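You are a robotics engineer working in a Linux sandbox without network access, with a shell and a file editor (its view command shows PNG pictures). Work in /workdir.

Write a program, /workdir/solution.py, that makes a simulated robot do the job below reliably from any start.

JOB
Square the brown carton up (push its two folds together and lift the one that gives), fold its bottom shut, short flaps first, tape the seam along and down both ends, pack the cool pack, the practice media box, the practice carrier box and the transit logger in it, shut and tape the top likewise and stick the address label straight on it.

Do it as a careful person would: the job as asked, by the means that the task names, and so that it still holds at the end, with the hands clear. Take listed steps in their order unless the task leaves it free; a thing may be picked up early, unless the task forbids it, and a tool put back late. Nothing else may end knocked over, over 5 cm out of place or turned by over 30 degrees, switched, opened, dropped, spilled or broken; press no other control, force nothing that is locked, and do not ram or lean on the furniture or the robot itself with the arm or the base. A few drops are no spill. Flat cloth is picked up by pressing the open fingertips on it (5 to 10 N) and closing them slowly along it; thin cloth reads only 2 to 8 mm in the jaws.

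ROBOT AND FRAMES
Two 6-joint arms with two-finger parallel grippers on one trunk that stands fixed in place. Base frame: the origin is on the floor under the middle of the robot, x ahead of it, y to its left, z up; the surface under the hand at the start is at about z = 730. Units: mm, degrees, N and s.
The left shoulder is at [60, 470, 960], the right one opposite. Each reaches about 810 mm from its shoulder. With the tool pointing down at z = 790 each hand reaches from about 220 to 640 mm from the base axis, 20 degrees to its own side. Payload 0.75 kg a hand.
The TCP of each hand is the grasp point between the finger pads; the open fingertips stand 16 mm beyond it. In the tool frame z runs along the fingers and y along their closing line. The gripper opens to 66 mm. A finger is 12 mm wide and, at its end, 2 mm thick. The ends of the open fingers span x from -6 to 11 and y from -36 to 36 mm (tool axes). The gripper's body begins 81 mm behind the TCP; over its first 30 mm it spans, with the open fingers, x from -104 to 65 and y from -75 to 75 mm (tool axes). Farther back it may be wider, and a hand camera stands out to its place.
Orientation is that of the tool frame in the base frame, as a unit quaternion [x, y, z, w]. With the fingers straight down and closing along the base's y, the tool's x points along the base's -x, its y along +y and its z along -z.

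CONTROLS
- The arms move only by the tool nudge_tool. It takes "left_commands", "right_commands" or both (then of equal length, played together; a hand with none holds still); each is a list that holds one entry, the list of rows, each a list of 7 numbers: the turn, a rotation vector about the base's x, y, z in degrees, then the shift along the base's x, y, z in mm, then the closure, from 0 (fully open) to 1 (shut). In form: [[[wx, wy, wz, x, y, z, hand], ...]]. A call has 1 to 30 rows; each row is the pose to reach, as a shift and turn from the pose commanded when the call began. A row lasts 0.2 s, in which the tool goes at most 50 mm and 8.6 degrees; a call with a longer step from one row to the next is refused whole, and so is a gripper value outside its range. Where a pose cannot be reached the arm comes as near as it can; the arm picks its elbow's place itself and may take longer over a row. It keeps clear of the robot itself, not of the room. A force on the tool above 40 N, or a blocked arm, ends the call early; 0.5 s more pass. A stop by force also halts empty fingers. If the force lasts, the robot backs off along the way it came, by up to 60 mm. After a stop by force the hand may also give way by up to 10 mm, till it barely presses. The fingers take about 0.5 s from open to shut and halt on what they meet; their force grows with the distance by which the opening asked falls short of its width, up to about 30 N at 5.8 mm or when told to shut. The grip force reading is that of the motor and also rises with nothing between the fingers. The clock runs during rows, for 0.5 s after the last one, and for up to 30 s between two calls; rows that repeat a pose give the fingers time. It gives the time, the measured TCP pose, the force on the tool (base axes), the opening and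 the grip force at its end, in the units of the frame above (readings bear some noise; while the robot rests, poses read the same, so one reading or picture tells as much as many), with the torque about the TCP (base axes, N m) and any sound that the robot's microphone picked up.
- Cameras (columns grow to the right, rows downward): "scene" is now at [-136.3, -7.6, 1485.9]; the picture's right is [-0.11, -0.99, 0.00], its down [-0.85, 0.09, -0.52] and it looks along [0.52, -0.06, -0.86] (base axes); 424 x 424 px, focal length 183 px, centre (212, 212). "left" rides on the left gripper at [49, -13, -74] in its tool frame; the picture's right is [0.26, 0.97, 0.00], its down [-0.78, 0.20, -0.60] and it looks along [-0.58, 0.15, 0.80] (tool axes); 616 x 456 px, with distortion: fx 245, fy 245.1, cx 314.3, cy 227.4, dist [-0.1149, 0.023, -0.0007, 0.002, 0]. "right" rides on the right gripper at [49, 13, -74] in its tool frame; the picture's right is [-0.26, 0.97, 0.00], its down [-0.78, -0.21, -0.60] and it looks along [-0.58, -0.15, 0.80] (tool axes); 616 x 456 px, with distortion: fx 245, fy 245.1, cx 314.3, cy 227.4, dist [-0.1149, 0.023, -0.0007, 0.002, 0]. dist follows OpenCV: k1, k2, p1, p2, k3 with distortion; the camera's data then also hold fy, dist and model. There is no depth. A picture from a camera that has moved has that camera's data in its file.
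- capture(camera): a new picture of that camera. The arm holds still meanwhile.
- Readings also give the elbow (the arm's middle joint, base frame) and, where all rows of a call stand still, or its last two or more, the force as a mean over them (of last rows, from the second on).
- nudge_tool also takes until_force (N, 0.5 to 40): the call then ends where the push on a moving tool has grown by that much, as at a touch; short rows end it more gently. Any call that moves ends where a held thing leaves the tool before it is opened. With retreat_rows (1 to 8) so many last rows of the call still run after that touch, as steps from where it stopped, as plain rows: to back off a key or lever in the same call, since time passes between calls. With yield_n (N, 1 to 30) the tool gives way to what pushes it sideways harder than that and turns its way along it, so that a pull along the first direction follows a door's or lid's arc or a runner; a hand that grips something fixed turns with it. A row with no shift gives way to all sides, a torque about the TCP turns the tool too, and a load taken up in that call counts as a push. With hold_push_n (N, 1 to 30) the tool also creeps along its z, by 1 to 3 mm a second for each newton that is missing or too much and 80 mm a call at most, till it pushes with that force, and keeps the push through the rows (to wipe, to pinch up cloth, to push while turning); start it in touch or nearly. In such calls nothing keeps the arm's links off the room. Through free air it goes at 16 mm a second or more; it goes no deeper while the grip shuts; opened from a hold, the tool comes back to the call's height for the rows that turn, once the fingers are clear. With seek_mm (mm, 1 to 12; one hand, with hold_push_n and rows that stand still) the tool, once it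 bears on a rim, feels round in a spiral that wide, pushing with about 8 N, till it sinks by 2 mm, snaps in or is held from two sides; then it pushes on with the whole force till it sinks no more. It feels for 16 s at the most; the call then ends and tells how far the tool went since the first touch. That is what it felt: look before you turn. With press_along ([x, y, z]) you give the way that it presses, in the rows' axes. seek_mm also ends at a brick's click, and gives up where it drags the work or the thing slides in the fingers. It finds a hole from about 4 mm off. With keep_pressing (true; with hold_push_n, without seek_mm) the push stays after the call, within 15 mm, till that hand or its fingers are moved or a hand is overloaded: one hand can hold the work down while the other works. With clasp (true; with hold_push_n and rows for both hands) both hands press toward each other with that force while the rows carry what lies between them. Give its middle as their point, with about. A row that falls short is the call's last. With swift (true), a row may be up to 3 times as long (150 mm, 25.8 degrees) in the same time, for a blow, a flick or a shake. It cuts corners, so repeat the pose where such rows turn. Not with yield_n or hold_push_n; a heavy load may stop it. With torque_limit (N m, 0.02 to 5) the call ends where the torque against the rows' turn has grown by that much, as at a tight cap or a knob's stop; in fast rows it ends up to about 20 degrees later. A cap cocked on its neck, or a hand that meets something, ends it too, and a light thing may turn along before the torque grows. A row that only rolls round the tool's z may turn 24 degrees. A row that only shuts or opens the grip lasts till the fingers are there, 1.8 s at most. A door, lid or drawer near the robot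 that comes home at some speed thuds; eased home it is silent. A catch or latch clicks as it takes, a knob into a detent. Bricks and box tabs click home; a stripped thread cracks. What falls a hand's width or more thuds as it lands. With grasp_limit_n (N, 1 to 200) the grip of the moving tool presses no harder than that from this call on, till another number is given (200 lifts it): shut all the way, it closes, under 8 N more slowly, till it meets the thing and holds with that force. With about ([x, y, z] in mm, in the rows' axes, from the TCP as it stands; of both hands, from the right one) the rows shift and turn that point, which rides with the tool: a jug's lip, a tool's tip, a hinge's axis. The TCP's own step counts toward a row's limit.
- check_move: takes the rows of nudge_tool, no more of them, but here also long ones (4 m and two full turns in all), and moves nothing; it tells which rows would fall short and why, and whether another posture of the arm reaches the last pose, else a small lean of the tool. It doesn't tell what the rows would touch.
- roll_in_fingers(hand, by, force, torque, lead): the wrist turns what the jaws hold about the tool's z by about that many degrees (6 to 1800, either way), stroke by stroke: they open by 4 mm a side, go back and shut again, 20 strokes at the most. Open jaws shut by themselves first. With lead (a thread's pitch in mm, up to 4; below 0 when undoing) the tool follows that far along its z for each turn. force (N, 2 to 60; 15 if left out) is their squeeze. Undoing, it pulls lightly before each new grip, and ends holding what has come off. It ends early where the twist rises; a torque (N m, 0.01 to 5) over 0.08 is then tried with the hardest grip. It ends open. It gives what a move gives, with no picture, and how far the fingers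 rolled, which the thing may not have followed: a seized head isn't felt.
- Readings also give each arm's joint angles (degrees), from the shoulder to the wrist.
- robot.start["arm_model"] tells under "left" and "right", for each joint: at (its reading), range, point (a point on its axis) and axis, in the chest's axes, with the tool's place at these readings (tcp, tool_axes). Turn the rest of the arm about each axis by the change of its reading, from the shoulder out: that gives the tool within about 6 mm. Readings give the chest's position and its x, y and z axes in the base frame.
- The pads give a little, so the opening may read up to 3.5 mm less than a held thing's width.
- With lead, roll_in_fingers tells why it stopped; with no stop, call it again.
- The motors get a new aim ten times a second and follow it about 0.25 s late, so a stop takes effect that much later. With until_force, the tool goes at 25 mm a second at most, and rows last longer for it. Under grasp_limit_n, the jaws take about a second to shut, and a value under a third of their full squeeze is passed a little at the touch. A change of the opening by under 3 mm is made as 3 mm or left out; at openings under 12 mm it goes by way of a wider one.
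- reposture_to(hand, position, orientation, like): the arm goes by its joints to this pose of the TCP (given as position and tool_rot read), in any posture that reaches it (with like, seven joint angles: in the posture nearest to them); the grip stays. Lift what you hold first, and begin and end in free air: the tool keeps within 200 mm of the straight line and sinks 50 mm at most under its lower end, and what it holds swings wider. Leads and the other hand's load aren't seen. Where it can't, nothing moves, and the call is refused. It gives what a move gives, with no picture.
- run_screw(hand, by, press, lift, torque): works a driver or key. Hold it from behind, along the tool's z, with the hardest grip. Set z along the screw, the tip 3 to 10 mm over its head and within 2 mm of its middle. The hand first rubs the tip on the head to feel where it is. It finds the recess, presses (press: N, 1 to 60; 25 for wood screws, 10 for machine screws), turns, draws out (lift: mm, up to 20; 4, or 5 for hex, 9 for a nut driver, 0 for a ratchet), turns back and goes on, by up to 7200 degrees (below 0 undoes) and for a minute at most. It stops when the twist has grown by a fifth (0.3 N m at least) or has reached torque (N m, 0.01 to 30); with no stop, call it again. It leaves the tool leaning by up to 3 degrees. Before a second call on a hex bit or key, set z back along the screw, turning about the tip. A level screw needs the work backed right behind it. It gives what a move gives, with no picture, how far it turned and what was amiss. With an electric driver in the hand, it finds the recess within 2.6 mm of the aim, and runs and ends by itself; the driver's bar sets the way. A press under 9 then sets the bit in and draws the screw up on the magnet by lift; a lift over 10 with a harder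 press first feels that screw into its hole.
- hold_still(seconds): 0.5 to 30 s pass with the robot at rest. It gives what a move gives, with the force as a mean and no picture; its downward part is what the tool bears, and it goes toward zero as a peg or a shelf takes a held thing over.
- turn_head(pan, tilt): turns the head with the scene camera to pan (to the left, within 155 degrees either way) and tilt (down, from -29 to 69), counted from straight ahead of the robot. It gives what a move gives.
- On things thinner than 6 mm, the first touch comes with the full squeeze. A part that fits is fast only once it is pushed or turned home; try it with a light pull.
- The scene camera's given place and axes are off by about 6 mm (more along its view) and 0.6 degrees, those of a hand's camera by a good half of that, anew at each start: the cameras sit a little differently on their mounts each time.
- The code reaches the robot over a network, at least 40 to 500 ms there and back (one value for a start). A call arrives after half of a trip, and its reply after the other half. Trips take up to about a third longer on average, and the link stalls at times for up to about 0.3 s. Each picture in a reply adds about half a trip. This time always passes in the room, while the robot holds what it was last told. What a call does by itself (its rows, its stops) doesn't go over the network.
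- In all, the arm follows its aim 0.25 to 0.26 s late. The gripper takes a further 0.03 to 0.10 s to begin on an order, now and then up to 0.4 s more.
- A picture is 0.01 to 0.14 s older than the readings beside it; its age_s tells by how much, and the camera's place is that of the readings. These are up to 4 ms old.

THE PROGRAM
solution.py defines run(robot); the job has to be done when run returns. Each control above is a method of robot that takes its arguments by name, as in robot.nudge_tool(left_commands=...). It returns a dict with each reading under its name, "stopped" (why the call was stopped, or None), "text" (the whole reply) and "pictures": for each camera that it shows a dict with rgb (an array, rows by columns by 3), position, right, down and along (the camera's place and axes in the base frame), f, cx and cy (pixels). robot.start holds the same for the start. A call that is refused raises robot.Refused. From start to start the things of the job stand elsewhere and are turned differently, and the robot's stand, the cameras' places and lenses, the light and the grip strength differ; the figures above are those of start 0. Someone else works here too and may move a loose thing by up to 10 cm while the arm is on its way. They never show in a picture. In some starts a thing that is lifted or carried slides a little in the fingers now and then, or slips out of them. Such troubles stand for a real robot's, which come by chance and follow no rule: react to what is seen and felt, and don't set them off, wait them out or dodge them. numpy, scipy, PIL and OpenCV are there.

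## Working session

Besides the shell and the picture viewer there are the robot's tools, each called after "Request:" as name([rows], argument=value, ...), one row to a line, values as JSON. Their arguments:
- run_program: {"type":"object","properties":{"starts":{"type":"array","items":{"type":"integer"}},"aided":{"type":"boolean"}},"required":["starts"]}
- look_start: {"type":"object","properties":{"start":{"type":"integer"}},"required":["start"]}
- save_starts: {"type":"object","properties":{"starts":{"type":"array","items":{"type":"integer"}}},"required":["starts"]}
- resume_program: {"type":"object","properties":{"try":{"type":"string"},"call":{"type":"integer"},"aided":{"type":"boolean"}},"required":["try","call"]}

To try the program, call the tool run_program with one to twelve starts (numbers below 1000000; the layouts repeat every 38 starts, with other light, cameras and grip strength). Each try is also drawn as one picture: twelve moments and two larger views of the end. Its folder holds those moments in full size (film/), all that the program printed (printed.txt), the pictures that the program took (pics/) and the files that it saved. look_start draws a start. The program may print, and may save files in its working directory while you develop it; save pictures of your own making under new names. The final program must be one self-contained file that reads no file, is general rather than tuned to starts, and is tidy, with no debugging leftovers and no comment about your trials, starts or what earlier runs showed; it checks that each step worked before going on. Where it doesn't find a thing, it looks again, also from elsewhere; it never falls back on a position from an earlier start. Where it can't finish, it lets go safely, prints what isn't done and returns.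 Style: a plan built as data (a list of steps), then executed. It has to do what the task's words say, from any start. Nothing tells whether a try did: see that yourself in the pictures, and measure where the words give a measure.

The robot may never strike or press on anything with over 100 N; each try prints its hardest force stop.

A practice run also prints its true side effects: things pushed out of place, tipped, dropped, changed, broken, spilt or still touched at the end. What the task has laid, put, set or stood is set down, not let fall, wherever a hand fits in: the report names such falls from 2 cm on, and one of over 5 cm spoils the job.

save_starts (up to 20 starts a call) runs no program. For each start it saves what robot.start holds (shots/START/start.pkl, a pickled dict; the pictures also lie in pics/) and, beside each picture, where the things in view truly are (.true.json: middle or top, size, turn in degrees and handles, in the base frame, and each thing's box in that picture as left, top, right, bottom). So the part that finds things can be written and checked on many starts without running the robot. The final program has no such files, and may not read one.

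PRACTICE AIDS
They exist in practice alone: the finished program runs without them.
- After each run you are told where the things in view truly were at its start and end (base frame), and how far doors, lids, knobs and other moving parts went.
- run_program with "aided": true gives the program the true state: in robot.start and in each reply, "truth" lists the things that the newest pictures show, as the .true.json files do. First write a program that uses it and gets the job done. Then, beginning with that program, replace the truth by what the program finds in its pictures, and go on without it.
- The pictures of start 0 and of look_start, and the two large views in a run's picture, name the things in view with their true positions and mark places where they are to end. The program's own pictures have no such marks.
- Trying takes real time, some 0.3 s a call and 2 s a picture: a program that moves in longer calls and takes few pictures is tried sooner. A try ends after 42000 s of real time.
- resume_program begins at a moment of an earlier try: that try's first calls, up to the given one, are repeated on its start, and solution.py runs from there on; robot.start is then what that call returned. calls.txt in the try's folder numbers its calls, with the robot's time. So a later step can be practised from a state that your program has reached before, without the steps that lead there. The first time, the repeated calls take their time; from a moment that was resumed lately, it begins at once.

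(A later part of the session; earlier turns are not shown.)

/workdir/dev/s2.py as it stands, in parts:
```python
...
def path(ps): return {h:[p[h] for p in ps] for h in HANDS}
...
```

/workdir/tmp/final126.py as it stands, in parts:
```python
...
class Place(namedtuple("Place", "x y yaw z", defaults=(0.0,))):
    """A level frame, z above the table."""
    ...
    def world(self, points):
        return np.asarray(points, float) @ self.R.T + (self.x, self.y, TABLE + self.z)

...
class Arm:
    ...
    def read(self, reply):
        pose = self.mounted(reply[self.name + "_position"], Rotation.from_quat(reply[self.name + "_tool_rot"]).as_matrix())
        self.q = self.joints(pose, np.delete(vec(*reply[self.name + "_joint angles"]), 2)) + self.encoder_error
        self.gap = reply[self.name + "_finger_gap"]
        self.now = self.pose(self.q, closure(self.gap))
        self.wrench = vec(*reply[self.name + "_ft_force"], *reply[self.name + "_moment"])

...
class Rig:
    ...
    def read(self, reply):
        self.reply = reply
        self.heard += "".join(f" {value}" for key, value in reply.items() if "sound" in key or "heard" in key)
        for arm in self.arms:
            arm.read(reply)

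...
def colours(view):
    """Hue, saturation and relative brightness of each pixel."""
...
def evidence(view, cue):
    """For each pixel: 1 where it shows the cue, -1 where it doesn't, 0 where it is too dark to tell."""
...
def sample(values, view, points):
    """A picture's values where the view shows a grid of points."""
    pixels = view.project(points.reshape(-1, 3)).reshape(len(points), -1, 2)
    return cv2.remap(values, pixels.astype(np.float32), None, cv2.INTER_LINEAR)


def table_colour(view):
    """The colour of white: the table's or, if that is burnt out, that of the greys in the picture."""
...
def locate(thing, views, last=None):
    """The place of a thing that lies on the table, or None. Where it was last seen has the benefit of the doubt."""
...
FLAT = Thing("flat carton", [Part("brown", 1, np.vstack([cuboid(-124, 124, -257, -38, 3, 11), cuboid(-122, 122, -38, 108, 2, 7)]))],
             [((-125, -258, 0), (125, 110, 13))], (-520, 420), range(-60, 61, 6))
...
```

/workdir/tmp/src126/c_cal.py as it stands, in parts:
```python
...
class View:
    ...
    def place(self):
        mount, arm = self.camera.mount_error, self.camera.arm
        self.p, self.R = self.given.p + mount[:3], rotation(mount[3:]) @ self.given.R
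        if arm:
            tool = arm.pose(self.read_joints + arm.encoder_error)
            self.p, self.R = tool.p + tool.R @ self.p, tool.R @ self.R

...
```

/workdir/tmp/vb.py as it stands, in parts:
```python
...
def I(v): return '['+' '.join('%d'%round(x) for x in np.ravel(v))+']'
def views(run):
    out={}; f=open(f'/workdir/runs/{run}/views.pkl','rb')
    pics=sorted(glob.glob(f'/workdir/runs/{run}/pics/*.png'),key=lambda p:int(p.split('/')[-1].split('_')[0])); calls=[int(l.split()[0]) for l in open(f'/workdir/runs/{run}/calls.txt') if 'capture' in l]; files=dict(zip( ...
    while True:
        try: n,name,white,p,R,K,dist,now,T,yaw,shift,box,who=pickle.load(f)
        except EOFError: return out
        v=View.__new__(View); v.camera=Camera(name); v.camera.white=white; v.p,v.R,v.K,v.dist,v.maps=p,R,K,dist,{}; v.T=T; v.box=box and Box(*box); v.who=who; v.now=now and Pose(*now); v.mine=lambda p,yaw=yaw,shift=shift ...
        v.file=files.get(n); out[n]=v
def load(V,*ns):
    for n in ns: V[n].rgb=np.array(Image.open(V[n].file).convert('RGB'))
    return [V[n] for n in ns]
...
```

View /workdir/tmp/m.png

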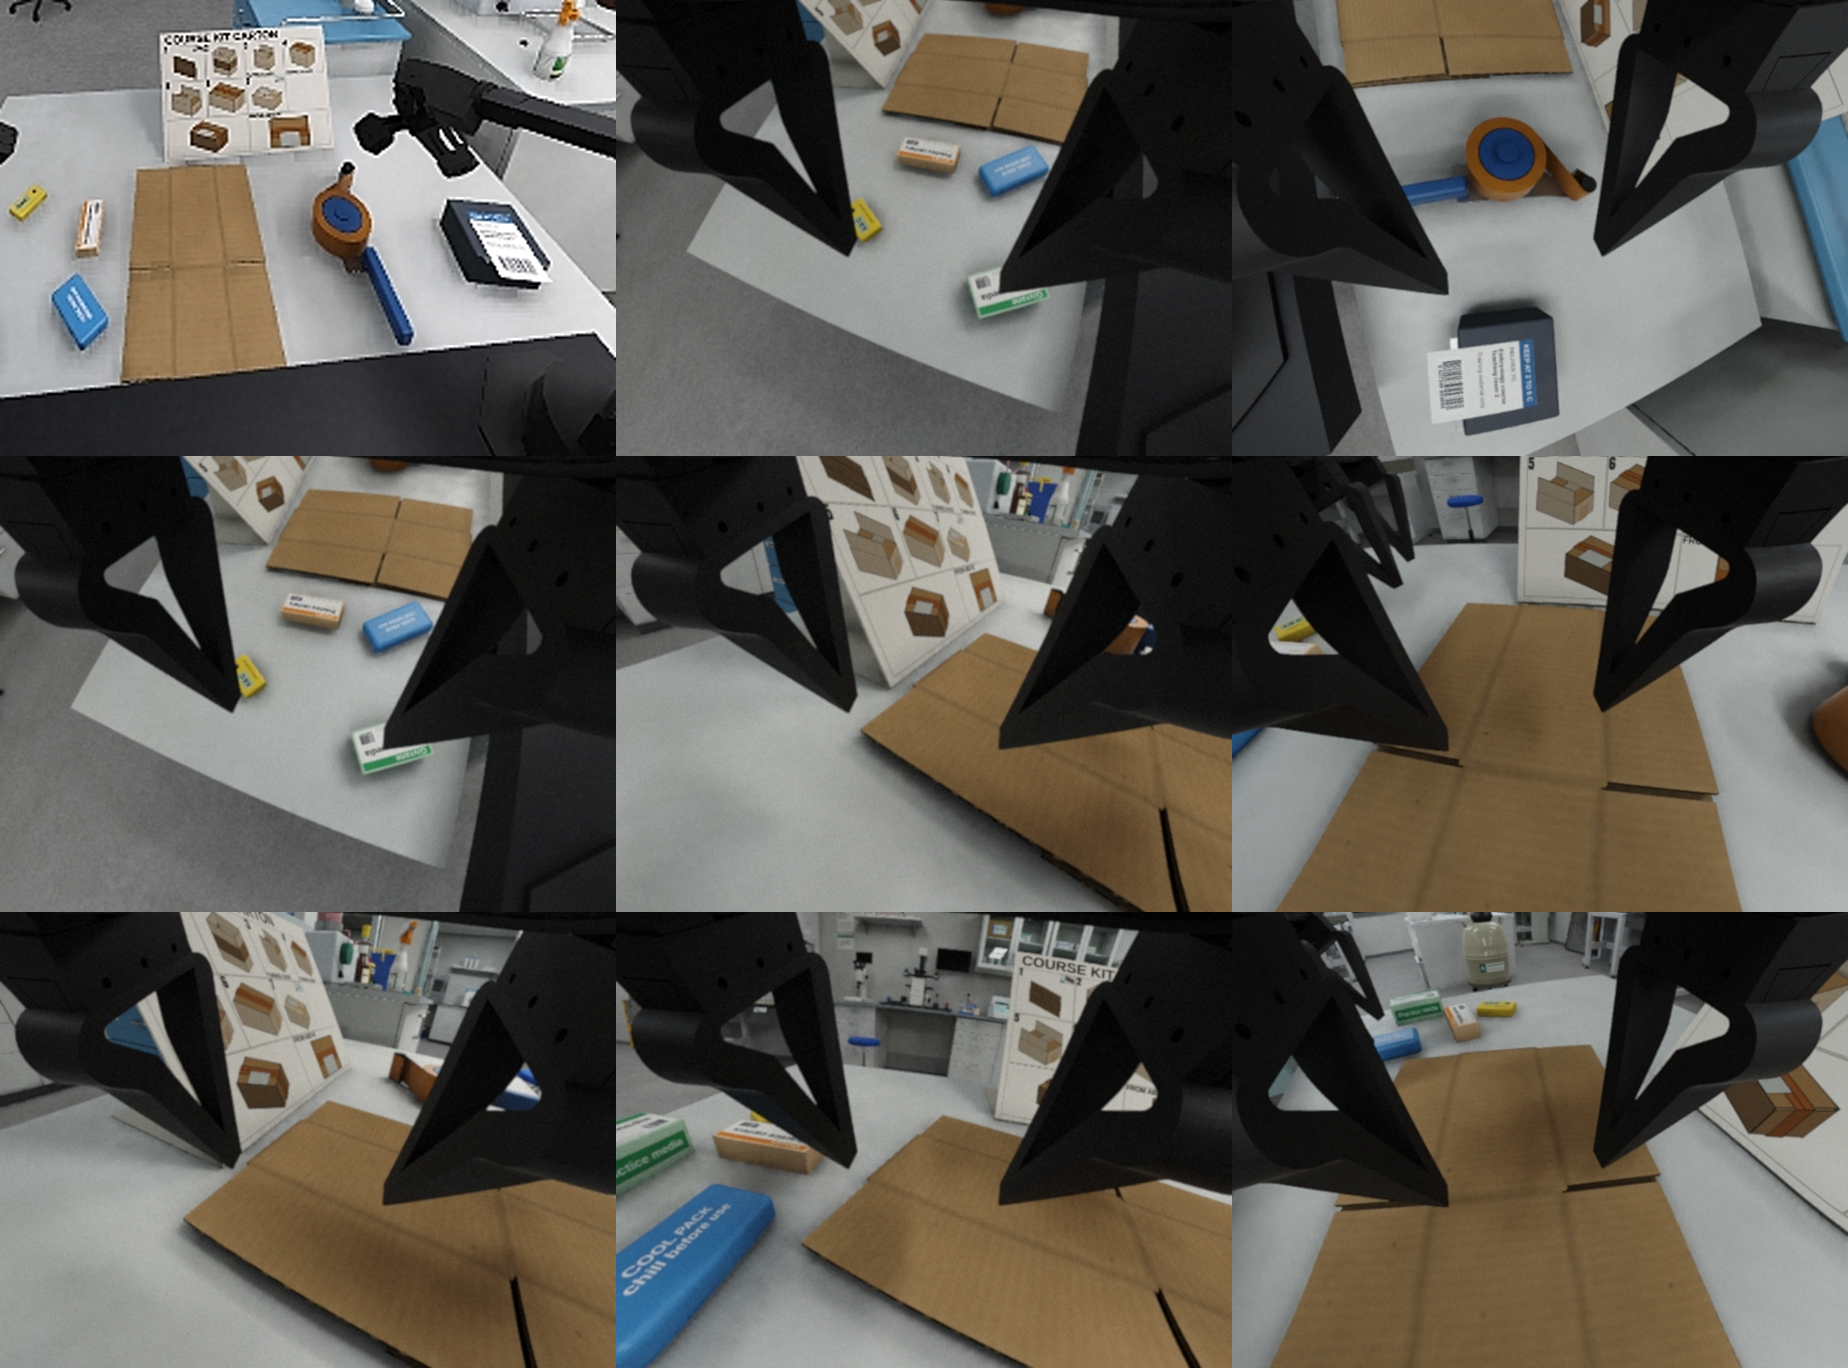

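```bash
cd /workdir && sed -n 40,286p src/a_base.py; cat src/d_rig.py
```

```text
def cos_sin(angle):
    return np.cos(np.radians(angle)), np.sin(np.radians(angle))


def bearing(y, x):
    return np.degrees(np.arctan2(y, x))


def rot_x(angle):
    c, s = cos_sin(angle)
    return np.array([[1, 0, 0], [0, c, -s], [0, s, c]])


def rot_y(angle):
    c, s = cos_sin(angle)
    return np.array([[c, 0, s], [0, 1, 0], [-s, 0, c]])


def rot_z(angle):
    c, s = cos_sin(angle)
    return np.array([[c, -s, 0], [s, c, 0], [0, 0, 1]])


def rotation(turn):
    return cv2.Rodrigues(np.radians(np.asarray(turn, float)))[0]


def turn_of(R):
    return np.degrees(Rotation.from_matrix(R).as_rotvec())


def frame(z, x):
    """Axes with the given z and an x as near as can be to the given one."""
    z = unit(z)
    y = unit(np.cross(z, x))
    return np.column_stack([np.cross(y, z), y, z])


def corners(low, high):
    return np.array(list(itertools.product(*zip(low, high))), float)


def skin(low, high, pitch=18):
    """Points spread over the surface of an axis-aligned block."""
    axes = [np.linspace(a, b, int(abs(b - a) / pitch) + 2) for a, b in zip(low, high)]
    points = np.array(list(itertools.product(*axes)))
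    return points[(np.isclose(points, low) | np.isclose(points, high)).any(1)]


class Place(namedtuple("Place", "x y yaw z", defaults=(0.0,))):
    """A level frame, z above the table."""

    @property
    def R(self):
        return rot_z(self.yaw)

    def world(self, points):
        return np.asarray(points, float) @ self.R.T + (self.x, self.y, TABLE + self.z)

    def local(self, points):
        return (points - self.world(ZERO)) @ self.R

    def tip(self, point, R, force=ZERO, grip=OPEN, finger=0):
        """The pose with the fingertips (or one finger's, -1 or 1) at a point, all given in this frame."""
        return self.pose(point, R, vec(0, 34 * finger, FINGER), force, grip)

    def pose(self, point, R, lever=ZERO, force=ZERO, grip=None):
        """The pose that brings the lever's end, which rides with the tool, to a point and pushes there."""
        return Pose(self.world(point - R @ lever), self.R @ R, grip, self.R @ force, lever)

    def toward(self, other, share):
        return Place(*(a + (b - a) * share for a, b in zip(self, other)))

    def aligned(self, other):
        """Turned by half turns, to lie most like the other."""
        return self._replace(yaw=self.yaw - 180 * round((self.yaw - other.yaw) / 180))

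    def distance(self, other):
        return np.hypot(self.x - other.x, self.y - other.y) + 100 * np.radians(abs(self.aligned(other).yaw - other.yaw))


class Block(namedtuple("Block", "place low high")):
    """An obstacle, given by two corners in a frame on the table."""

    def gap(self, points):
        local = self.place.local(points)
        outside = np.maximum(vec(*self.low) - local, local - self.high)
        return (np.linalg.norm(np.maximum(outside, 0), axis=1) + np.minimum(outside.max(1), 0)).min()


class Pose(namedtuple("Pose", "p R grip force lever", defaults=(None, ZERO, ZERO))):
    """A pose of the TCP, the closure, and the force that the tool is to exert at a point in tool axes."""

    @property
    def tip(self):
        return self.p + self.R[:, 2] * FINGER

    def shifted(self, shift):
        return Pose(self.p + shift, self.R, self.grip, ZERO, self.lever)

    def gripping(self, grip):
        return self._replace(grip=grip)


DOWN = frame(-Z, -X)


def sideways(arm, lean):
    """A hand that leans toward its own side, with its closing line along x."""
    return rot_x(-arm.side * lean) @ rot_z(90 * arm.side) @ DOWN


def closure(opening):
    return max(0.0, 1 - opening / 66)


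# ---------------------------------------------------------------- one arm

UPPER_ARM, FOREARM, HAND, ELBOW_KINK = 305.9, 300.0, 199.7, 11.25
JOINT_RANGE = np.array([[-175, 175], [-104, 70], [ELBOW_KINK + 5, 178], [-175, 175], [-105, 126], [-175, 175]])
JOINT_STIFFNESS = vec(70, 170, 190, 65, 90, 30)  # N m per radian
JOINT_FRICTION = vec(0.15, 0.72, 0.42, 0.33, 0.33, 0.25)  # degrees by which a moving joint trails
JOINT_SAG = vec(0, 0.13, 0.11, 0.5, 0.5, 1.3)  # degrees per N m of the arm's own weight
NO_LOAD = (0.0, ZERO), np.zeros((0, 3))
HAND_BODY = np.vstack([skin((-32, -75, -110), (32, 75, -81)), skin((-104, -22, -130), (-32, 22, -85)),
                       skin((32, -31, -100), (65, 31, -70)), skin((-35, -35, -235), (35, 35, -110), 40)])


def hand_points(grip):
    """Points on the hand's surface, in tool axes."""
    half = 33 * (1 - grip)
    sections = [(FINGER, -6, 11, 2.5), (-2, -12, 15, 8), (-20, -17, 20, 14), (-38, -23, 24, 19), (-58, -28, 28, 26)]
    fingers = [(x, side * (half + y), z) for z, back, front, thick in sections
               for x in (back, 2, front) for y in (0, thick) for side in (1, -1)]
    return np.vstack([fingers, HAND_BODY])


class Arm:
    """Kinematics, calibration and servo model of one arm. Its joint angles and poses are the true ones."""

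    def __init__(self, name):
        self.name = name
        self.side = 1 if name == "left" else -1
        self.shoulder = self.given_shoulder = vec(60, 470 * self.side, 960)
        self.tilt = np.eye(3)
        self.encoder_error = np.zeros(6)
        self.slack = np.zeros(6)
        self.bias = np.zeros(6)
        self.load, self.carried = NO_LOAD  # weight and where it acts, and points on the carried thing, in tool axes
        self.q = self.now = self.gap = self.wrench = None  # as measured
        self.goal = self.goal_q = None  # as wanted
        self.drive = self.aim = None  # as told to the motors, without and with the allowance for friction
        self.doubt = 1.0  # how far the aim is in doubt, from 0 to 1

    def chain(self, q):
        """The TCP's position and axes, and each joint's axis and a point on it."""
        s = -self.side
        waist = self.tilt @ rot_z(s * q[0])
        forearm = waist @ rot_y(q[1] + q[2])
        rolled = forearm @ rot_z(s * q[3])
        R = rolled @ rot_y(q[4]) @ rot_z(s * q[5])
        elbow = self.shoulder + (waist @ rot_y(q[1] + ELBOW_KINK))[:, 2] * UPPER_ARM
        wrist = elbow + forearm[:, 2] * FOREARM
        axes = np.array([s * Z, waist[:, 1], waist[:, 1], s * forearm[:, 2], rolled[:, 1], s * R[:, 2]])
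        return wrist + R[:, 2] * HAND, R, axes, np.array([self.shoulder, self.shoulder, elbow, elbow, wrist, wrist])

    def pose(self, q, grip=None):
        return Pose(*self.chain(q)[:2], grip)

    def joints(self, pose, near=None):
        """Joint angles for a pose: the wrist bent its usual way, or whichever way lies nearer to near."""
        s = -self.side
        wrist = (pose.p - pose.R[:, 2] * HAND - self.shoulder) @ self.tilt
        waist = bearing(wrist[1], wrist[0])
        cosine = (wrist @ wrist - UPPER_ARM ** 2 - FOREARM ** 2) / (2 * UPPER_ARM * FOREARM)
        elbow = np.degrees(np.arccos(np.clip(cosine, -1, 0.985)))
        c, n = cos_sin(elbow)
        lean = bearing(np.hypot(*wrist[:2]), wrist[2]) - bearing(FOREARM * n, UPPER_ARM + FOREARM * c)
        M = (self.tilt @ rot_z(waist) @ rot_y(lean + elbow)).T @ pose.R
        bend = np.degrees(np.arccos(np.clip(M[2, 2], -1, 1)))
        ways = [vec(s * waist, lean - ELBOW_KINK, elbow + ELBOW_KINK, s * bearing(w * M[1, 2], w * M[0, 2]),
                    w * bend, s * bearing(w * M[2, 1], -w * M[2, 0])) for w in (1, -1)]
        return ways[0] if near is None else min(ways, key=lambda q: abs(q - near).sum())

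    def margin(self, q):
        """Degrees to the nearest joint limit, or to a stretched arm."""
        read = q - self.encoder_error
        return min((read - JOINT_RANGE[:, 0]).min(), (JOINT_RANGE[:, 1] - read).min(), q[2] - ELBOW_KINK - 16)

    def give(self, q, force=ZERO, lever=ZERO):
        """How far the motors' aims must lie beyond q to bear the arm and its load and to exert the force."""
        p, R, axes, pivots = self.chain(q)
        shoulder, elbow, wrist = pivots[::2]

        def torque(point, push):
            return (np.cross(point - pivots, push) * axes).sum(1) / 1000

        masses = ((1, 0.79, shoulder + 0.74 * (elbow - shoulder)), (3, 0.73, elbow + 0.62 * (wrist - elbow)),
                  (5, 0.91, wrist + R @ vec(-16, 0, 93)))
        weight = sum(torque(point, Z * 9.81 * mass) * (np.arange(6) <= joint) for joint, mass, point in masses)
        effort = torque(p + R @ lever, force) + torque(p + R @ self.load[1], Z * self.load[0])
        return JOINT_SAG * weight + np.degrees(effort / JOINT_STIFFNESS)

    def mounted(self, p, R):
        """A pose as the robot gives it, moved along with the error of the arm's mount."""
        return Pose(self.shoulder + self.tilt @ (p - self.given_shoulder), self.tilt @ R)

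    def read(self, reply):
        pose = self.mounted(reply[self.name + "_position"], Rotation.from_quat(reply[self.name + "_tool_rot"]).as_matrix())
        self.q = self.joints(pose, np.delete(vec(*reply[self.name + "_joint angles"]), 2)) + self.encoder_error
        self.gap = reply[self.name + "_finger_gap"]
        self.now = self.pose(self.q, closure(self.gap))
        self.wrench = vec(*reply[self.name + "_ft_force"], *reply[self.name + "_moment"])

    def find_aim(self):
        """Work out the motors' present aims from the torque that they make."""
        p, _, axes, pivots = self.chain(self.q - self.encoder_error)
        torque = ((np.cross(p - pivots, self.wrench[:3]) / 1000 + self.wrench[3:]) * axes).sum(1)
        unloaded = self.give(self.q, -Z * self.load[0], self.load[1])
        self.aim = self.q - self.encoder_error + unloaded - np.degrees(torque / JOINT_STIFFNESS)
        self.bias, self.doubt = np.zeros(6), 0.9

    def refine_aim(self):
        """After a long move through free air, what the arm has missed tells where its aim truly is."""
        self.aim = self.aim + self.doubt * np.clip(self.q - self.goal_q - self.bias, -2, 2)
        self.doubt = max(self.doubt / (1 + self.doubt), 0.1)

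    def start_afresh(self, grip):
        self.goal, self.goal_q = self.now.gripping(grip), self.q
        self.drive = self.q - self.encoder_error + self.give(self.q)

    def command(self, q, pose):
        """The motors' aims and the closure that bring the arm to q and have it do what the pose says."""
        drive = q - self.encoder_error + self.give(q, pose.force, pose.lever)
        self.slack = np.clip(self.slack + (drive - self.drive) / 0.15, -1, 1)
        self.drive, self.goal, self.goal_q = drive, pose, q
        return np.clip(drive + self.slack * JOINT_FRICTION + self.bias, *JOINT_RANGE.T), pose.grip

    def miss(self):
        """How far the fingertips and the carried thing are from where they should be."""
        points = np.vstack([corners((0, -35, FINGER), (0, 35, FINGER)), self.carried])
        return np.linalg.norm(points @ (self.now.R - self.goal.R).T + self.now.p - self.goal.p, axis=1).max()

    def surface(self, pose):
        """Points on the hand and on what it carries."""
        return np.vstack([hand_points(pose.grip or OPEN), self.carried]) @ pose.R.T + pose.p


# ---------------------------------------------------------------- the robot

ROOM = Place(0, 0, 0)
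TABLE_TOP = Block(ROOM, (0, -999, -99), (999, 999, 0))
STAND_PLATE = Block(ROOM, (-999, -595, 30), (180, 595, 103))


class Rig:
    """Moves the arms and takes pictures. A station is a dict that gives a Pose for each arm that is to move."""

    def __init__(self, robot):
        self.robot = robot
        self.left, self.right = self.arms = Arm("left"), Arm("right")
        self.cameras = {arm: Camera(arm.name, arm) for arm in self.arms}
        self.cameras["scene"] = Camera("scene")
        self.heard = ""
        self.reply = None
        self.read(robot.start)
        for arm in self.arms:
            arm.find_aim()
            arm.start_afresh(OPEN)

    def read(self, reply):
        self.reply = reply
        self.heard += "".join(f" {value}" for key, value in reply.items() if "sound" in key or "heard" in key)
        for arm in self.arms:
            arm.read(reply)

    def look(self, *cameras):
        cameras = [self.cameras[key] for key in cameras]
        return [View(camera, self.robot.capture(camera=camera.name)["pictures"][camera.name]) for camera in cameras]

    def play(self, track, **options):
        """Send a track (for each row, each arm's aim and closure) to the robot."""
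        while track:
            origin = {arm: arm.pose(arm.aim) for arm in track[0]}
            last, rows, sent = dict(origin), {arm: [] for arm in origin}, []
            while track and len(sent) < 30:
                poses = {arm: arm.pose(*order) for arm, order in track[0].items()}
                if any(norm(pose.p - last[arm].p) > 49 or norm(turn_of(pose.R @ last[arm].R.T)) > 8.4
                       for arm, pose in poses.items()):
                    track.insert(0, {arm: ((arm.aim + aim) / 2, grip) for arm, (aim, grip) in track[0].items()})
                    continue
                for arm, pose in poses.items():
                    row = (*turn_of(pose.R @ origin[arm].R.T), *(pose.p - origin[arm].p), pose.grip)
                    rows[arm].append([float(value) for value in row])
                    arm.aim = track[0][arm][0]
                last = poses
                sent.append(track.pop(0))
            self.read(self.robot.nudge_tool(**{arm.name + "_commands": [rows[arm]] for arm in rows}, **options))
            stopped = self.reply["stopped"] or ""
            if stopped or "short by" in self.reply["text"]:
                self.read(self.robot.hold_still(seconds=0.5))
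                for arm in self.arms:
                    arm.find_aim()
                losers = [arm for arm in self.arms if len(arm.carried) and f"{arm.name} hand): the held thing left" in stopped]
                for arm in losers:
                    arm.load, arm.carried = NO_LOAD
                done = np.argmin([sum(norm(aim - arm.aim) for arm, (aim, _) in row.items()) for row in sent])
                lack = max(norm(arm.pose(aim).p - arm.pose(arm.aim).p) for arm, (aim, _) in sent[done].items())
                if "the held thing left" in stopped and not losers:
                    track = sent[done:] + track
                elif lack < 15 and not stopped:
                    track = sent[done + 1:] + track
                else:
                    for arm in self.arms:
                        arm.start_afresh(arm.goal.grip)
                    kind = Overload if "force" in stopped and not losers else Trouble
                    raise kind(stopped.split(";")[0].split(" (the")[0] or "a pose was out of reach")

    def move(self, *stations, speed=30.0, turn=6.0, hold=0, **options):
        """Go through the stations on straight lines, at speed mm and turn degrees a row at the most."""
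        arms = [arm for arm in self.arms if any(arm in station for station in stations)]
        track = []
        for station in stations:
            legs = {arm: (arm.goal, station.get(arm, arm.goal)) for arm in arms}
            turns = {arm: turn_of(b.R @ a.R.T) for arm, (a, b) in legs.items()}
            rows = max(max(norm(b.p - a.p + 1.2 * (b.force - a.force)) / speed, norm(turns[arm]) / turn)
                       for arm, (a, b) in legs.items())
            for share in np.linspace(0, 1, int(rows + 0.999) + 1 + (rows < 0.001))[1:]:
                track.append({})
                for arm, (a, b) in legs.items():
                    pose = Pose(a.p + (b.p - a.p) * share, rotation(turns[arm] * share) @ a.R,
                                a.grip if b.grip is None else b.grip, a.force + (b.force - a.force) * share,
                                b.lever if b.force.any() else a.lever)
                    track[-1][arm] = arm.command(arm.joints(pose, arm.goal_q), pose)
        self.play(track + track[-1:] * hold, **options)

    def settle(self, *arms, within=2.0, tries=3):
        """Take up what the soft joints have left of the last move. For hands in free air only."""
        for _ in range(tries):
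            row = {}
            for arm in arms:
                if arm.miss() > within:
                    miss = np.clip(arm.goal_q - arm.q, -2, 2)
                    miss *= abs(miss) > 0.07
                    arm.bias = np.clip(arm.bias + miss, -2, 2)
                    arm.slack = np.where(miss * arm.slack < 0, 0.6 * np.sign(miss), arm.slack)
                    row[arm] = arm.command(arm.goal_q, arm.goal)
            if not row:
                return
            self.play([row])

    def ease(self, arm):
        """Stop pressing, and stay put."""
        arm.start_afresh(arm.goal.grip)
        arm.slack = np.zeros(6)
        self.move({arm: arm.goal})

    def bear_down(self, arm):
        """Press harder till the hand is as low as it should be. Gives what it still lacks."""
        for _ in range(3):
            lack = arm.now.p[2] - arm.goal.p[2]
            if lack > 3.5:
                self.move({arm: arm.goal._replace(force=arm.goal.force - Z * min(0.5 * lack, 2.5))})
        return arm.now.p[2] - arm.goal.p[2]

    def route(self, arm, end, obstacles):
        """A way through joint space to end that keeps the hand off the obstacles and off the other hand."""
        other = self.arms[arm is self.left]
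        other_hand = other.surface(other.goal)[::5]

        def clearance(q):
            points = arm.surface(arm.pose(q))
            between = np.linalg.norm(points[::5, None] - other_hand, axis=2).min() - 45
            gaps = between, STAND_PLATE.gap(points) - 25, *(block.gap(points) for block in [TABLE_TOP, *obstacles])
            return np.minimum(gaps, 30)

        def raised(q, by):
            return q - vec(0, by, 0, 0, 0, 0)

        def worst(way):
            return min((clearance(q) - enough).min()
                       for a, b in zip(way, way[1:]) for q in np.linspace(a, b, int(abs(a - b).max() / 7) + 3))

        start = arm.goal_q
        enough = np.minimum(clearance(start), clearance(end)) - 3
        rated = []
        for first, last in ((0, 0), (0, 12), (12, 0), (12, 12), (0, 25), (25, 0), (25, 25), (40, 40)):
            way = [start, raised(start, first), raised(end, last), end]
            rated.append((worst(way), way))
            if rated[-1][0] >= 0:
                break
        return max(rated, key=lambda entry: entry[0])[1]

    def travel(self, station, obstacles, speed=42.0, turn=7.5):
        """Go to a station through joint space, round the obstacles."""
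        ways = {}
        for arm, pose in station.items():
            way = self.route(arm, arm.joints(pose), obstacles)
            way = np.vstack([np.linspace(a, b, 25) for a, b in zip(way, way[1:])])
            poses = [arm.pose(q) for q in way]
            steps = [max(norm(a.p - b.p) / speed, norm(turn_of(a.R @ b.R.T)) / turn, abs(change).max() / 10, 1e-6)
                     for a, b, change in zip(poses, poses[1:], np.diff(way, axis=0))]
            ways[arm] = way, np.cumsum([0, *steps])
            arm.bias = arm.bias * 0.5
        rows = int(max(marks[-1] for _, marks in ways.values())) + 2
        pace = np.cumsum([min(1, 0.35 * min(row + 1, rows + 1 - row)) for row in range(rows + 1)])
        track = [{} for _ in pace]
        for arm, (way, marks) in ways.items():
            grip = arm.goal.grip if station[arm].grip is None else station[arm].grip
            for row, share in zip(track, pace / pace[-1]):
                q = vec(*(np.interp(share * marks[-1], marks, joint) for joint in way.T))
                row[arm] = arm.command(q, arm.pose(q, grip))
        self.play(track)
        for arm in station:
            arm.refine_aim()
```

```bash
cd /workdir && cat > tmp/slit.py <<'E'
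exec(open('/workdir/tmp/vb.py').read())
def swung(place, angle):
    middle = Place(*place.world(Y * -74.5)[:2], (place.yaw + angle + 180) % 360 - 180)
    return Place(*middle.world(Y * 74.5)[:2], middle.yaw)
def slit(place, view, side):
    grid = place.world([[(side * x, y, 9) for x in range(60, 116, 5)] for y in range(-58, -17)])
    level = np.median(sample(colours(view)[2], view, grid), axis=1)
    brown = np.median(sample(evidence(view,'brown'), view, grid), axis=1)
    beside = np.minimum(level[:-18], level[18:])
    ok = np.minimum(brown[:-18], brown[18:]) > 0.5
    return (ok * (1 - (level[9:-9] + 0.01) / (beside + 0.01))).max()
import os
for run in sorted(r for n in sys.argv[1:] for r in glob.glob(f'/workdir/runs/{n}_start*')):
    run=os.path.basename(run)
    try: V=views(run)
    except Exception as e: print(run,e); continue
    ns=[n for n in V if V[n].who[0]=='survey']
    if not ns: continue
    sc=[n for n in ns if V[n].camera.name=='scene'][0]; vs=load(V,sc,sc+1,sc+2)
    for v in vs: v.camera.white=table_colour(v)
    later=[n for n in V if V[n].who[0]=='slide_flat'][:3]; vl=load(V,*later)
    out=[]
    for g in (vs,vl):
        p=locate(FLAT,g[:2] if g is vs else g)
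        out+=[I(p[:3]),I([100*slit(p,v,s) for v in g for s in (1,-1)]),I([100*slit(swung(p,180),v,s) for v in g for s in (1,-1)]),'|'] if p else ['none']
    print(run,*out,flush=True)
E
timeout 560 python3 tmp/slit.py 125 121 114 113; sed -n 1,138p src/c_cal.py | grep -n "class View" -A32
```

```text
113_start119 [380 22 -40] [3 4 58 67 0 0] [0 1 0 0 0 0] | [391 20 -36] [0 4 83 87 74 73] [0 0 0 0 0 -1] |
113_start122 [286 50 8] [1 0 45 0 0 0] [0 0 0 0 0 0] | [298 33 9] [34 0 75 89 75 0] [0 0 0 0 0 2] |
113_start155 [422 -3 0] [3 0 0 0 0 0] [0 0 1 0 1 0] | [420 -18 -1] [4 43 67 79 64 72] [0 0 0 1 1 2] |
113_start159 [390 -35 11] [1 3 0 0 0 1] [0 0 0 -1 0 0] | [371 -44 18] [2 4 74 0 74 77] [0 1 0 -1 0 0] |
113_start161 [421 -19 -30] [3 41 46 55 0 0] [0 0 0 0 1 0] | [438 -30 -29] [0 50 80 88 77 78] [0 0 0 0 0 3] |
113_start163 [480 56 -12] [3 4 35 39 0 0] [0 1 0 1 1 0] | [478 41 -10] [2 5 68 79 70 0] [0 0 0 -1 1 0] |
113_start165 [364 42 -1] [4 4 65 68 0 0] [0 0 1 1 1 0] | [370 38 1] [6 5 86 92 79 75] [-1 0 0 0 0 2] |
113_start167 [483 16 -14] [-2 0 59 66 50 0] [0 0 1 1 2 0] | [467 -14 -15] [3 11 87 90 73 78] [1 0 1 -1 1 0] |
113_start168 [372 -102 1] [0 0 0 0 0 0] [-1 0 0 1 1 1] | [371 -62 0] [21 36 77 85 78 80] [0 0 0 1 0 0] |
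113_start169 [395 -68 10] [4 9 45 48 0 0] [0 0 -1 0 -1 0] | [390 -76 9] [3 16 76 83 81 82] [0 0 0 0 0 2] |
113_start56 [458 96 -7] [0 -1 40 45 0 0] [-1 -1 0 0 0 0] | [437 72 -10] [2 4 71 83 70 75] [0 0 0 0 0 0] |
113_start95 [390 -24 0] [1 33 0 1 0 0] [0 0 -1 1 0 0] | [410 -31 -2] [3 32 66 79 75 77] [0 0 0 1 1 2] |
114_start119 [379 22 -38] [5 4 60 67 0 0] [0 1 0 1 0 0] | [393 19 -37] [0 4 84 86 74 76] [1 -1 1 0 0 0] |
114_start152 [458 37 -38] [1 1 54 64 8 0] [0 0 0 0 0 0] | [495 32 -32] [25 2 83 91 74 0] [0 0 0 0 1 0] |
114_start153 [340 22 17] [5 39 44 48 0 44] [1 0 0 0 0 0] | [339 2 16] [3 37 82 89 76 77] [1 -2 1 0 0 0] |
114_start154 [490 -128 13] [1 0 1 0 58 9] [0 1 -1 1 1 1] | [461 -100 14] [8 42 70 81 83 75] [0 0 0 0 0 2] |
114_start156 [381 -32 30] [0 1 10 29 0 6] [0 0 -2 0 0 0] | [365 -76 23] [21 38 67 80 81 84] [-1 0 0 0 0 -1] |
114_start157 [378 18 -38] [0 0 61 68 0 0] [0 0 0 0 0 0] | [393 20 -37] [0 34 86 87 70 75] [0 1 1 0 0 -1] |
114_start160 [290 47 8] [4 0 51 0 0 0] [0 1 1 1 0 0] | [296 32 10] [43 49 81 90 78 0] [0 0 1 0 0 5] |
114_start162 [420 -22 -20] [19 41 38 44 40 0] [0 0 1 1 1 0] | [411 -32 -22] [18 41 80 88 75 73] [0 0 1 0 0 1] |
114_start167 [482 17 -14] [-1 0 59 64 51 0] [1 0 1 1 0 0] | [468 -16 -16] [2 12 86 92 74 78] [1 6 1 -2 0 0] |
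114_start168 [371 -101 1] [0 0 0 0 0 0] [-1 0 0 0 1 1] | [373 -63 0] [6 37 78 84 78 81] [0 0 0 0 0 1] |
114_start169 [395 -67 10] [3 12 45 47 0 0] [0 1 -1 0 -1 1] | [389 -76 9] [7 18 79 84 80 83] [0 1 0 2 0 2] |
114_start170 [454 85 -7] [3 31 60 65 0 0] [0 0 0 0 0 0] | [439 73 -10] [0 32 85 86 71 71] [0 22 1 -1 0 0] |
121_start228 [465 41 -40] [1 0 67 74 15 0] [-1 0 1 1 0 1] | [490 33 -30] [0 5 88 91 76 2] [0 0 1 0 1 0] |
121_start229 [350 7 18] [41 53 0 0 0 42] [0 0 0 0 0 0] | [339 2 16] [44 53 82 89 78 79] [1 0 2 0 0 0] |
121_start230 [486 -126 13] [-1 -1 0 0 51 6] [0 0 -1 0 1 0] | [462 -99 14] [1 5 57 73 77 72] [0 -1 0 0 0 2] |
121_start231 [416 -4 0] [2 0 0 1 51 1] [1 0 1 0 1 0] | [419 -18 0] [3 37 82 86 79 77] [0 0 0 3 0 1] |
121_start233 [380 16 -38] [28 33 58 67 0 0] [0 1 0 0 0 1] | [393 20 -37] [0 34 85 93 76 77] [1 0 1 0 0 1] |
121_start234 [353 -45 18] [31 41 46 48 37 0] [0 1 0 0 1 1] | [348 -46 20] [30 40 82 88 74 80] [0 0 2 -1 0 -1] |
121_start235 [386 -35 13] [2 17 0 0 0 1] [0 0 0 0 0 0] | [371 -45 19] [6 24 71 66 68 71] [0 0 0 0 1 1] |
121_start238 [418 -29 -20] [3 6 46 56 55 59] [0 0 1 1 0 0] | [412 -31 -22] [1 7 82 87 79 77] [0 0 1 1 0 0] |
121_start240 [463 17 14] [4 4 46 46 0 6] [0 0 0 1 0 0] | [452 -3 11] [6 10 76 84 68 71] [1 -2 0 -1 1 0] |
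121_start242 [440 -87 4] [2 3 1 -2 0 0] [-1 -1 -1 -1 -1 1] | [463 -87 4] [3 4 68 78 85 78] [0 0 0 0 1 1] |
121_start244 [379 -98 0] [2 0 1 0 0 0] [-1 -1 0 0 0 0] | [372 -64 1] [5 4 75 85 73 77] [1 0 0 1 0 1] |
121_start247 [393 -19 -2] [2 5 1 1 0 0] [1 0 0 0 1 0] | [410 -29 -2] [3 3 85 86 71 80] [0 1 0 1 0 2] |
125_start20 [318 45 -5] [0 0 0 0 0 0] [0 0 0 1 0 0] | [327 21 0] [1 43 79 89 73 68] [-1 0 0 0 0 1] |
125_start266 [475 42 -40] [2 22 0 0 39 0] [0 0 0 0 0 0] | [492 36 -31] [0 27 84 92 73 0] [-1 0 0 0 0 0] |
125_start271 [384 27 -39] [1 7 57 67 1 0] [0 0 0 1 0 0] | [392 20 -37] [0 9 82 89 72 70] [0 1 0 0 0 -2] |
125_start272 [352 -44 19] [6 6 60 63 61 63] [1 1 0 0 0 0] | [348 -46 20] [5 7 81 90 80 79] [1 0 0 -1 0 -1] |
125_start274 [287 48 9] [28 0 61 0 0 0] [0 0 1 0 1 0] | [298 33 9] [31 0 86 94 78 0] [1 0 0 0 0 2] |
125_start276 [421 -28 -20] [18 41 55 60 55 0] [1 1 0 0 0 0] | [411 -33 -21] [16 44 83 93 73 73] [0 0 0 1 0 -1] |
125_start58 [316 59 -5] [0 0 26 0 0 0] [0 1 1 0 0 0] | [330 22 -1] [3 4 81 92 83 76] [-1 0 -1 0 0 1] |
125_start64 [347 -2 -22] [3 10 42 49 46 0] [0 1 2 0 0 1] | [355 -11 -21] [3 7 83 91 76 82] [0 0 1 2 0 3] |
125_start65 [399 11 -6] [4 3 0 0 0 0] [0 0 0 1 0 1] | [391 20 -9] [4 2 81 85 75 76] [-1 0 1 1 0 0] |
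125_start96 [319 40 -6] [1 0 0 0 0 0] [0 0 0 0 0 0] | [332 22 0] [3 28 81 90 76 79] [-1 0 0 0 0 2] |
24:class View:
25-    """One picture, with the true place of its camera."""
26-
27-    def __init__(self, camera, picture):
28-        self.camera = camera
29-        self.rgb = np.asarray(picture["rgb"], np.uint8)
30-        self.K = np.diag([picture["f"], picture.get("fy", picture["f"]), 1.0])
31-        self.K[:2, 2] = picture["cx"] - 0.5, picture["cy"] - 0.5
32-        self.dist = vec(*picture.get("dist", [0] * 5))
33-        axes = np.column_stack([picture[key] for key in ("right", "down", "along")])
34-        self.given = Pose(vec(*picture["position"]), Rotation.from_matrix(axes).as_matrix())
35-        arm = camera.arm
36-        if arm:
37-            self.read_joints = arm.q - arm.encoder_error
38-            tool, given = arm.pose(self.read_joints), arm.mounted(self.given.p, self.given.R)
39-            self.given = Pose((given.p - tool.p) @ tool.R, tool.R.T @ given.R)
40-        self.maps = {}
41-        self.p = self.R = None
42-        self.place()
43-
44-    def place(self):
45-        mount, arm = self.camera.mount_error, self.camera.arm
46-        self.p, self.R = self.given.p + mount[:3], rotation(mount[3:]) @ self.given.R
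47-        if arm:
48-            tool = arm.pose(self.read_joints + arm.encoder_error)
49-            self.p, self.R = tool.p + tool.R @ self.p, tool.R @ self.R
50-
51-    def project(self, points):
52-        local = (points - self.p) @ self.R
53-        flat = local[:, :2] / np.maximum(local[:, 2:], 5)
54-        x, y = flat.T
55-        r2 = np.minimum(x * x + y * y, 5)
56-        k1, k2, p1, p2, k3 = self.dist
```

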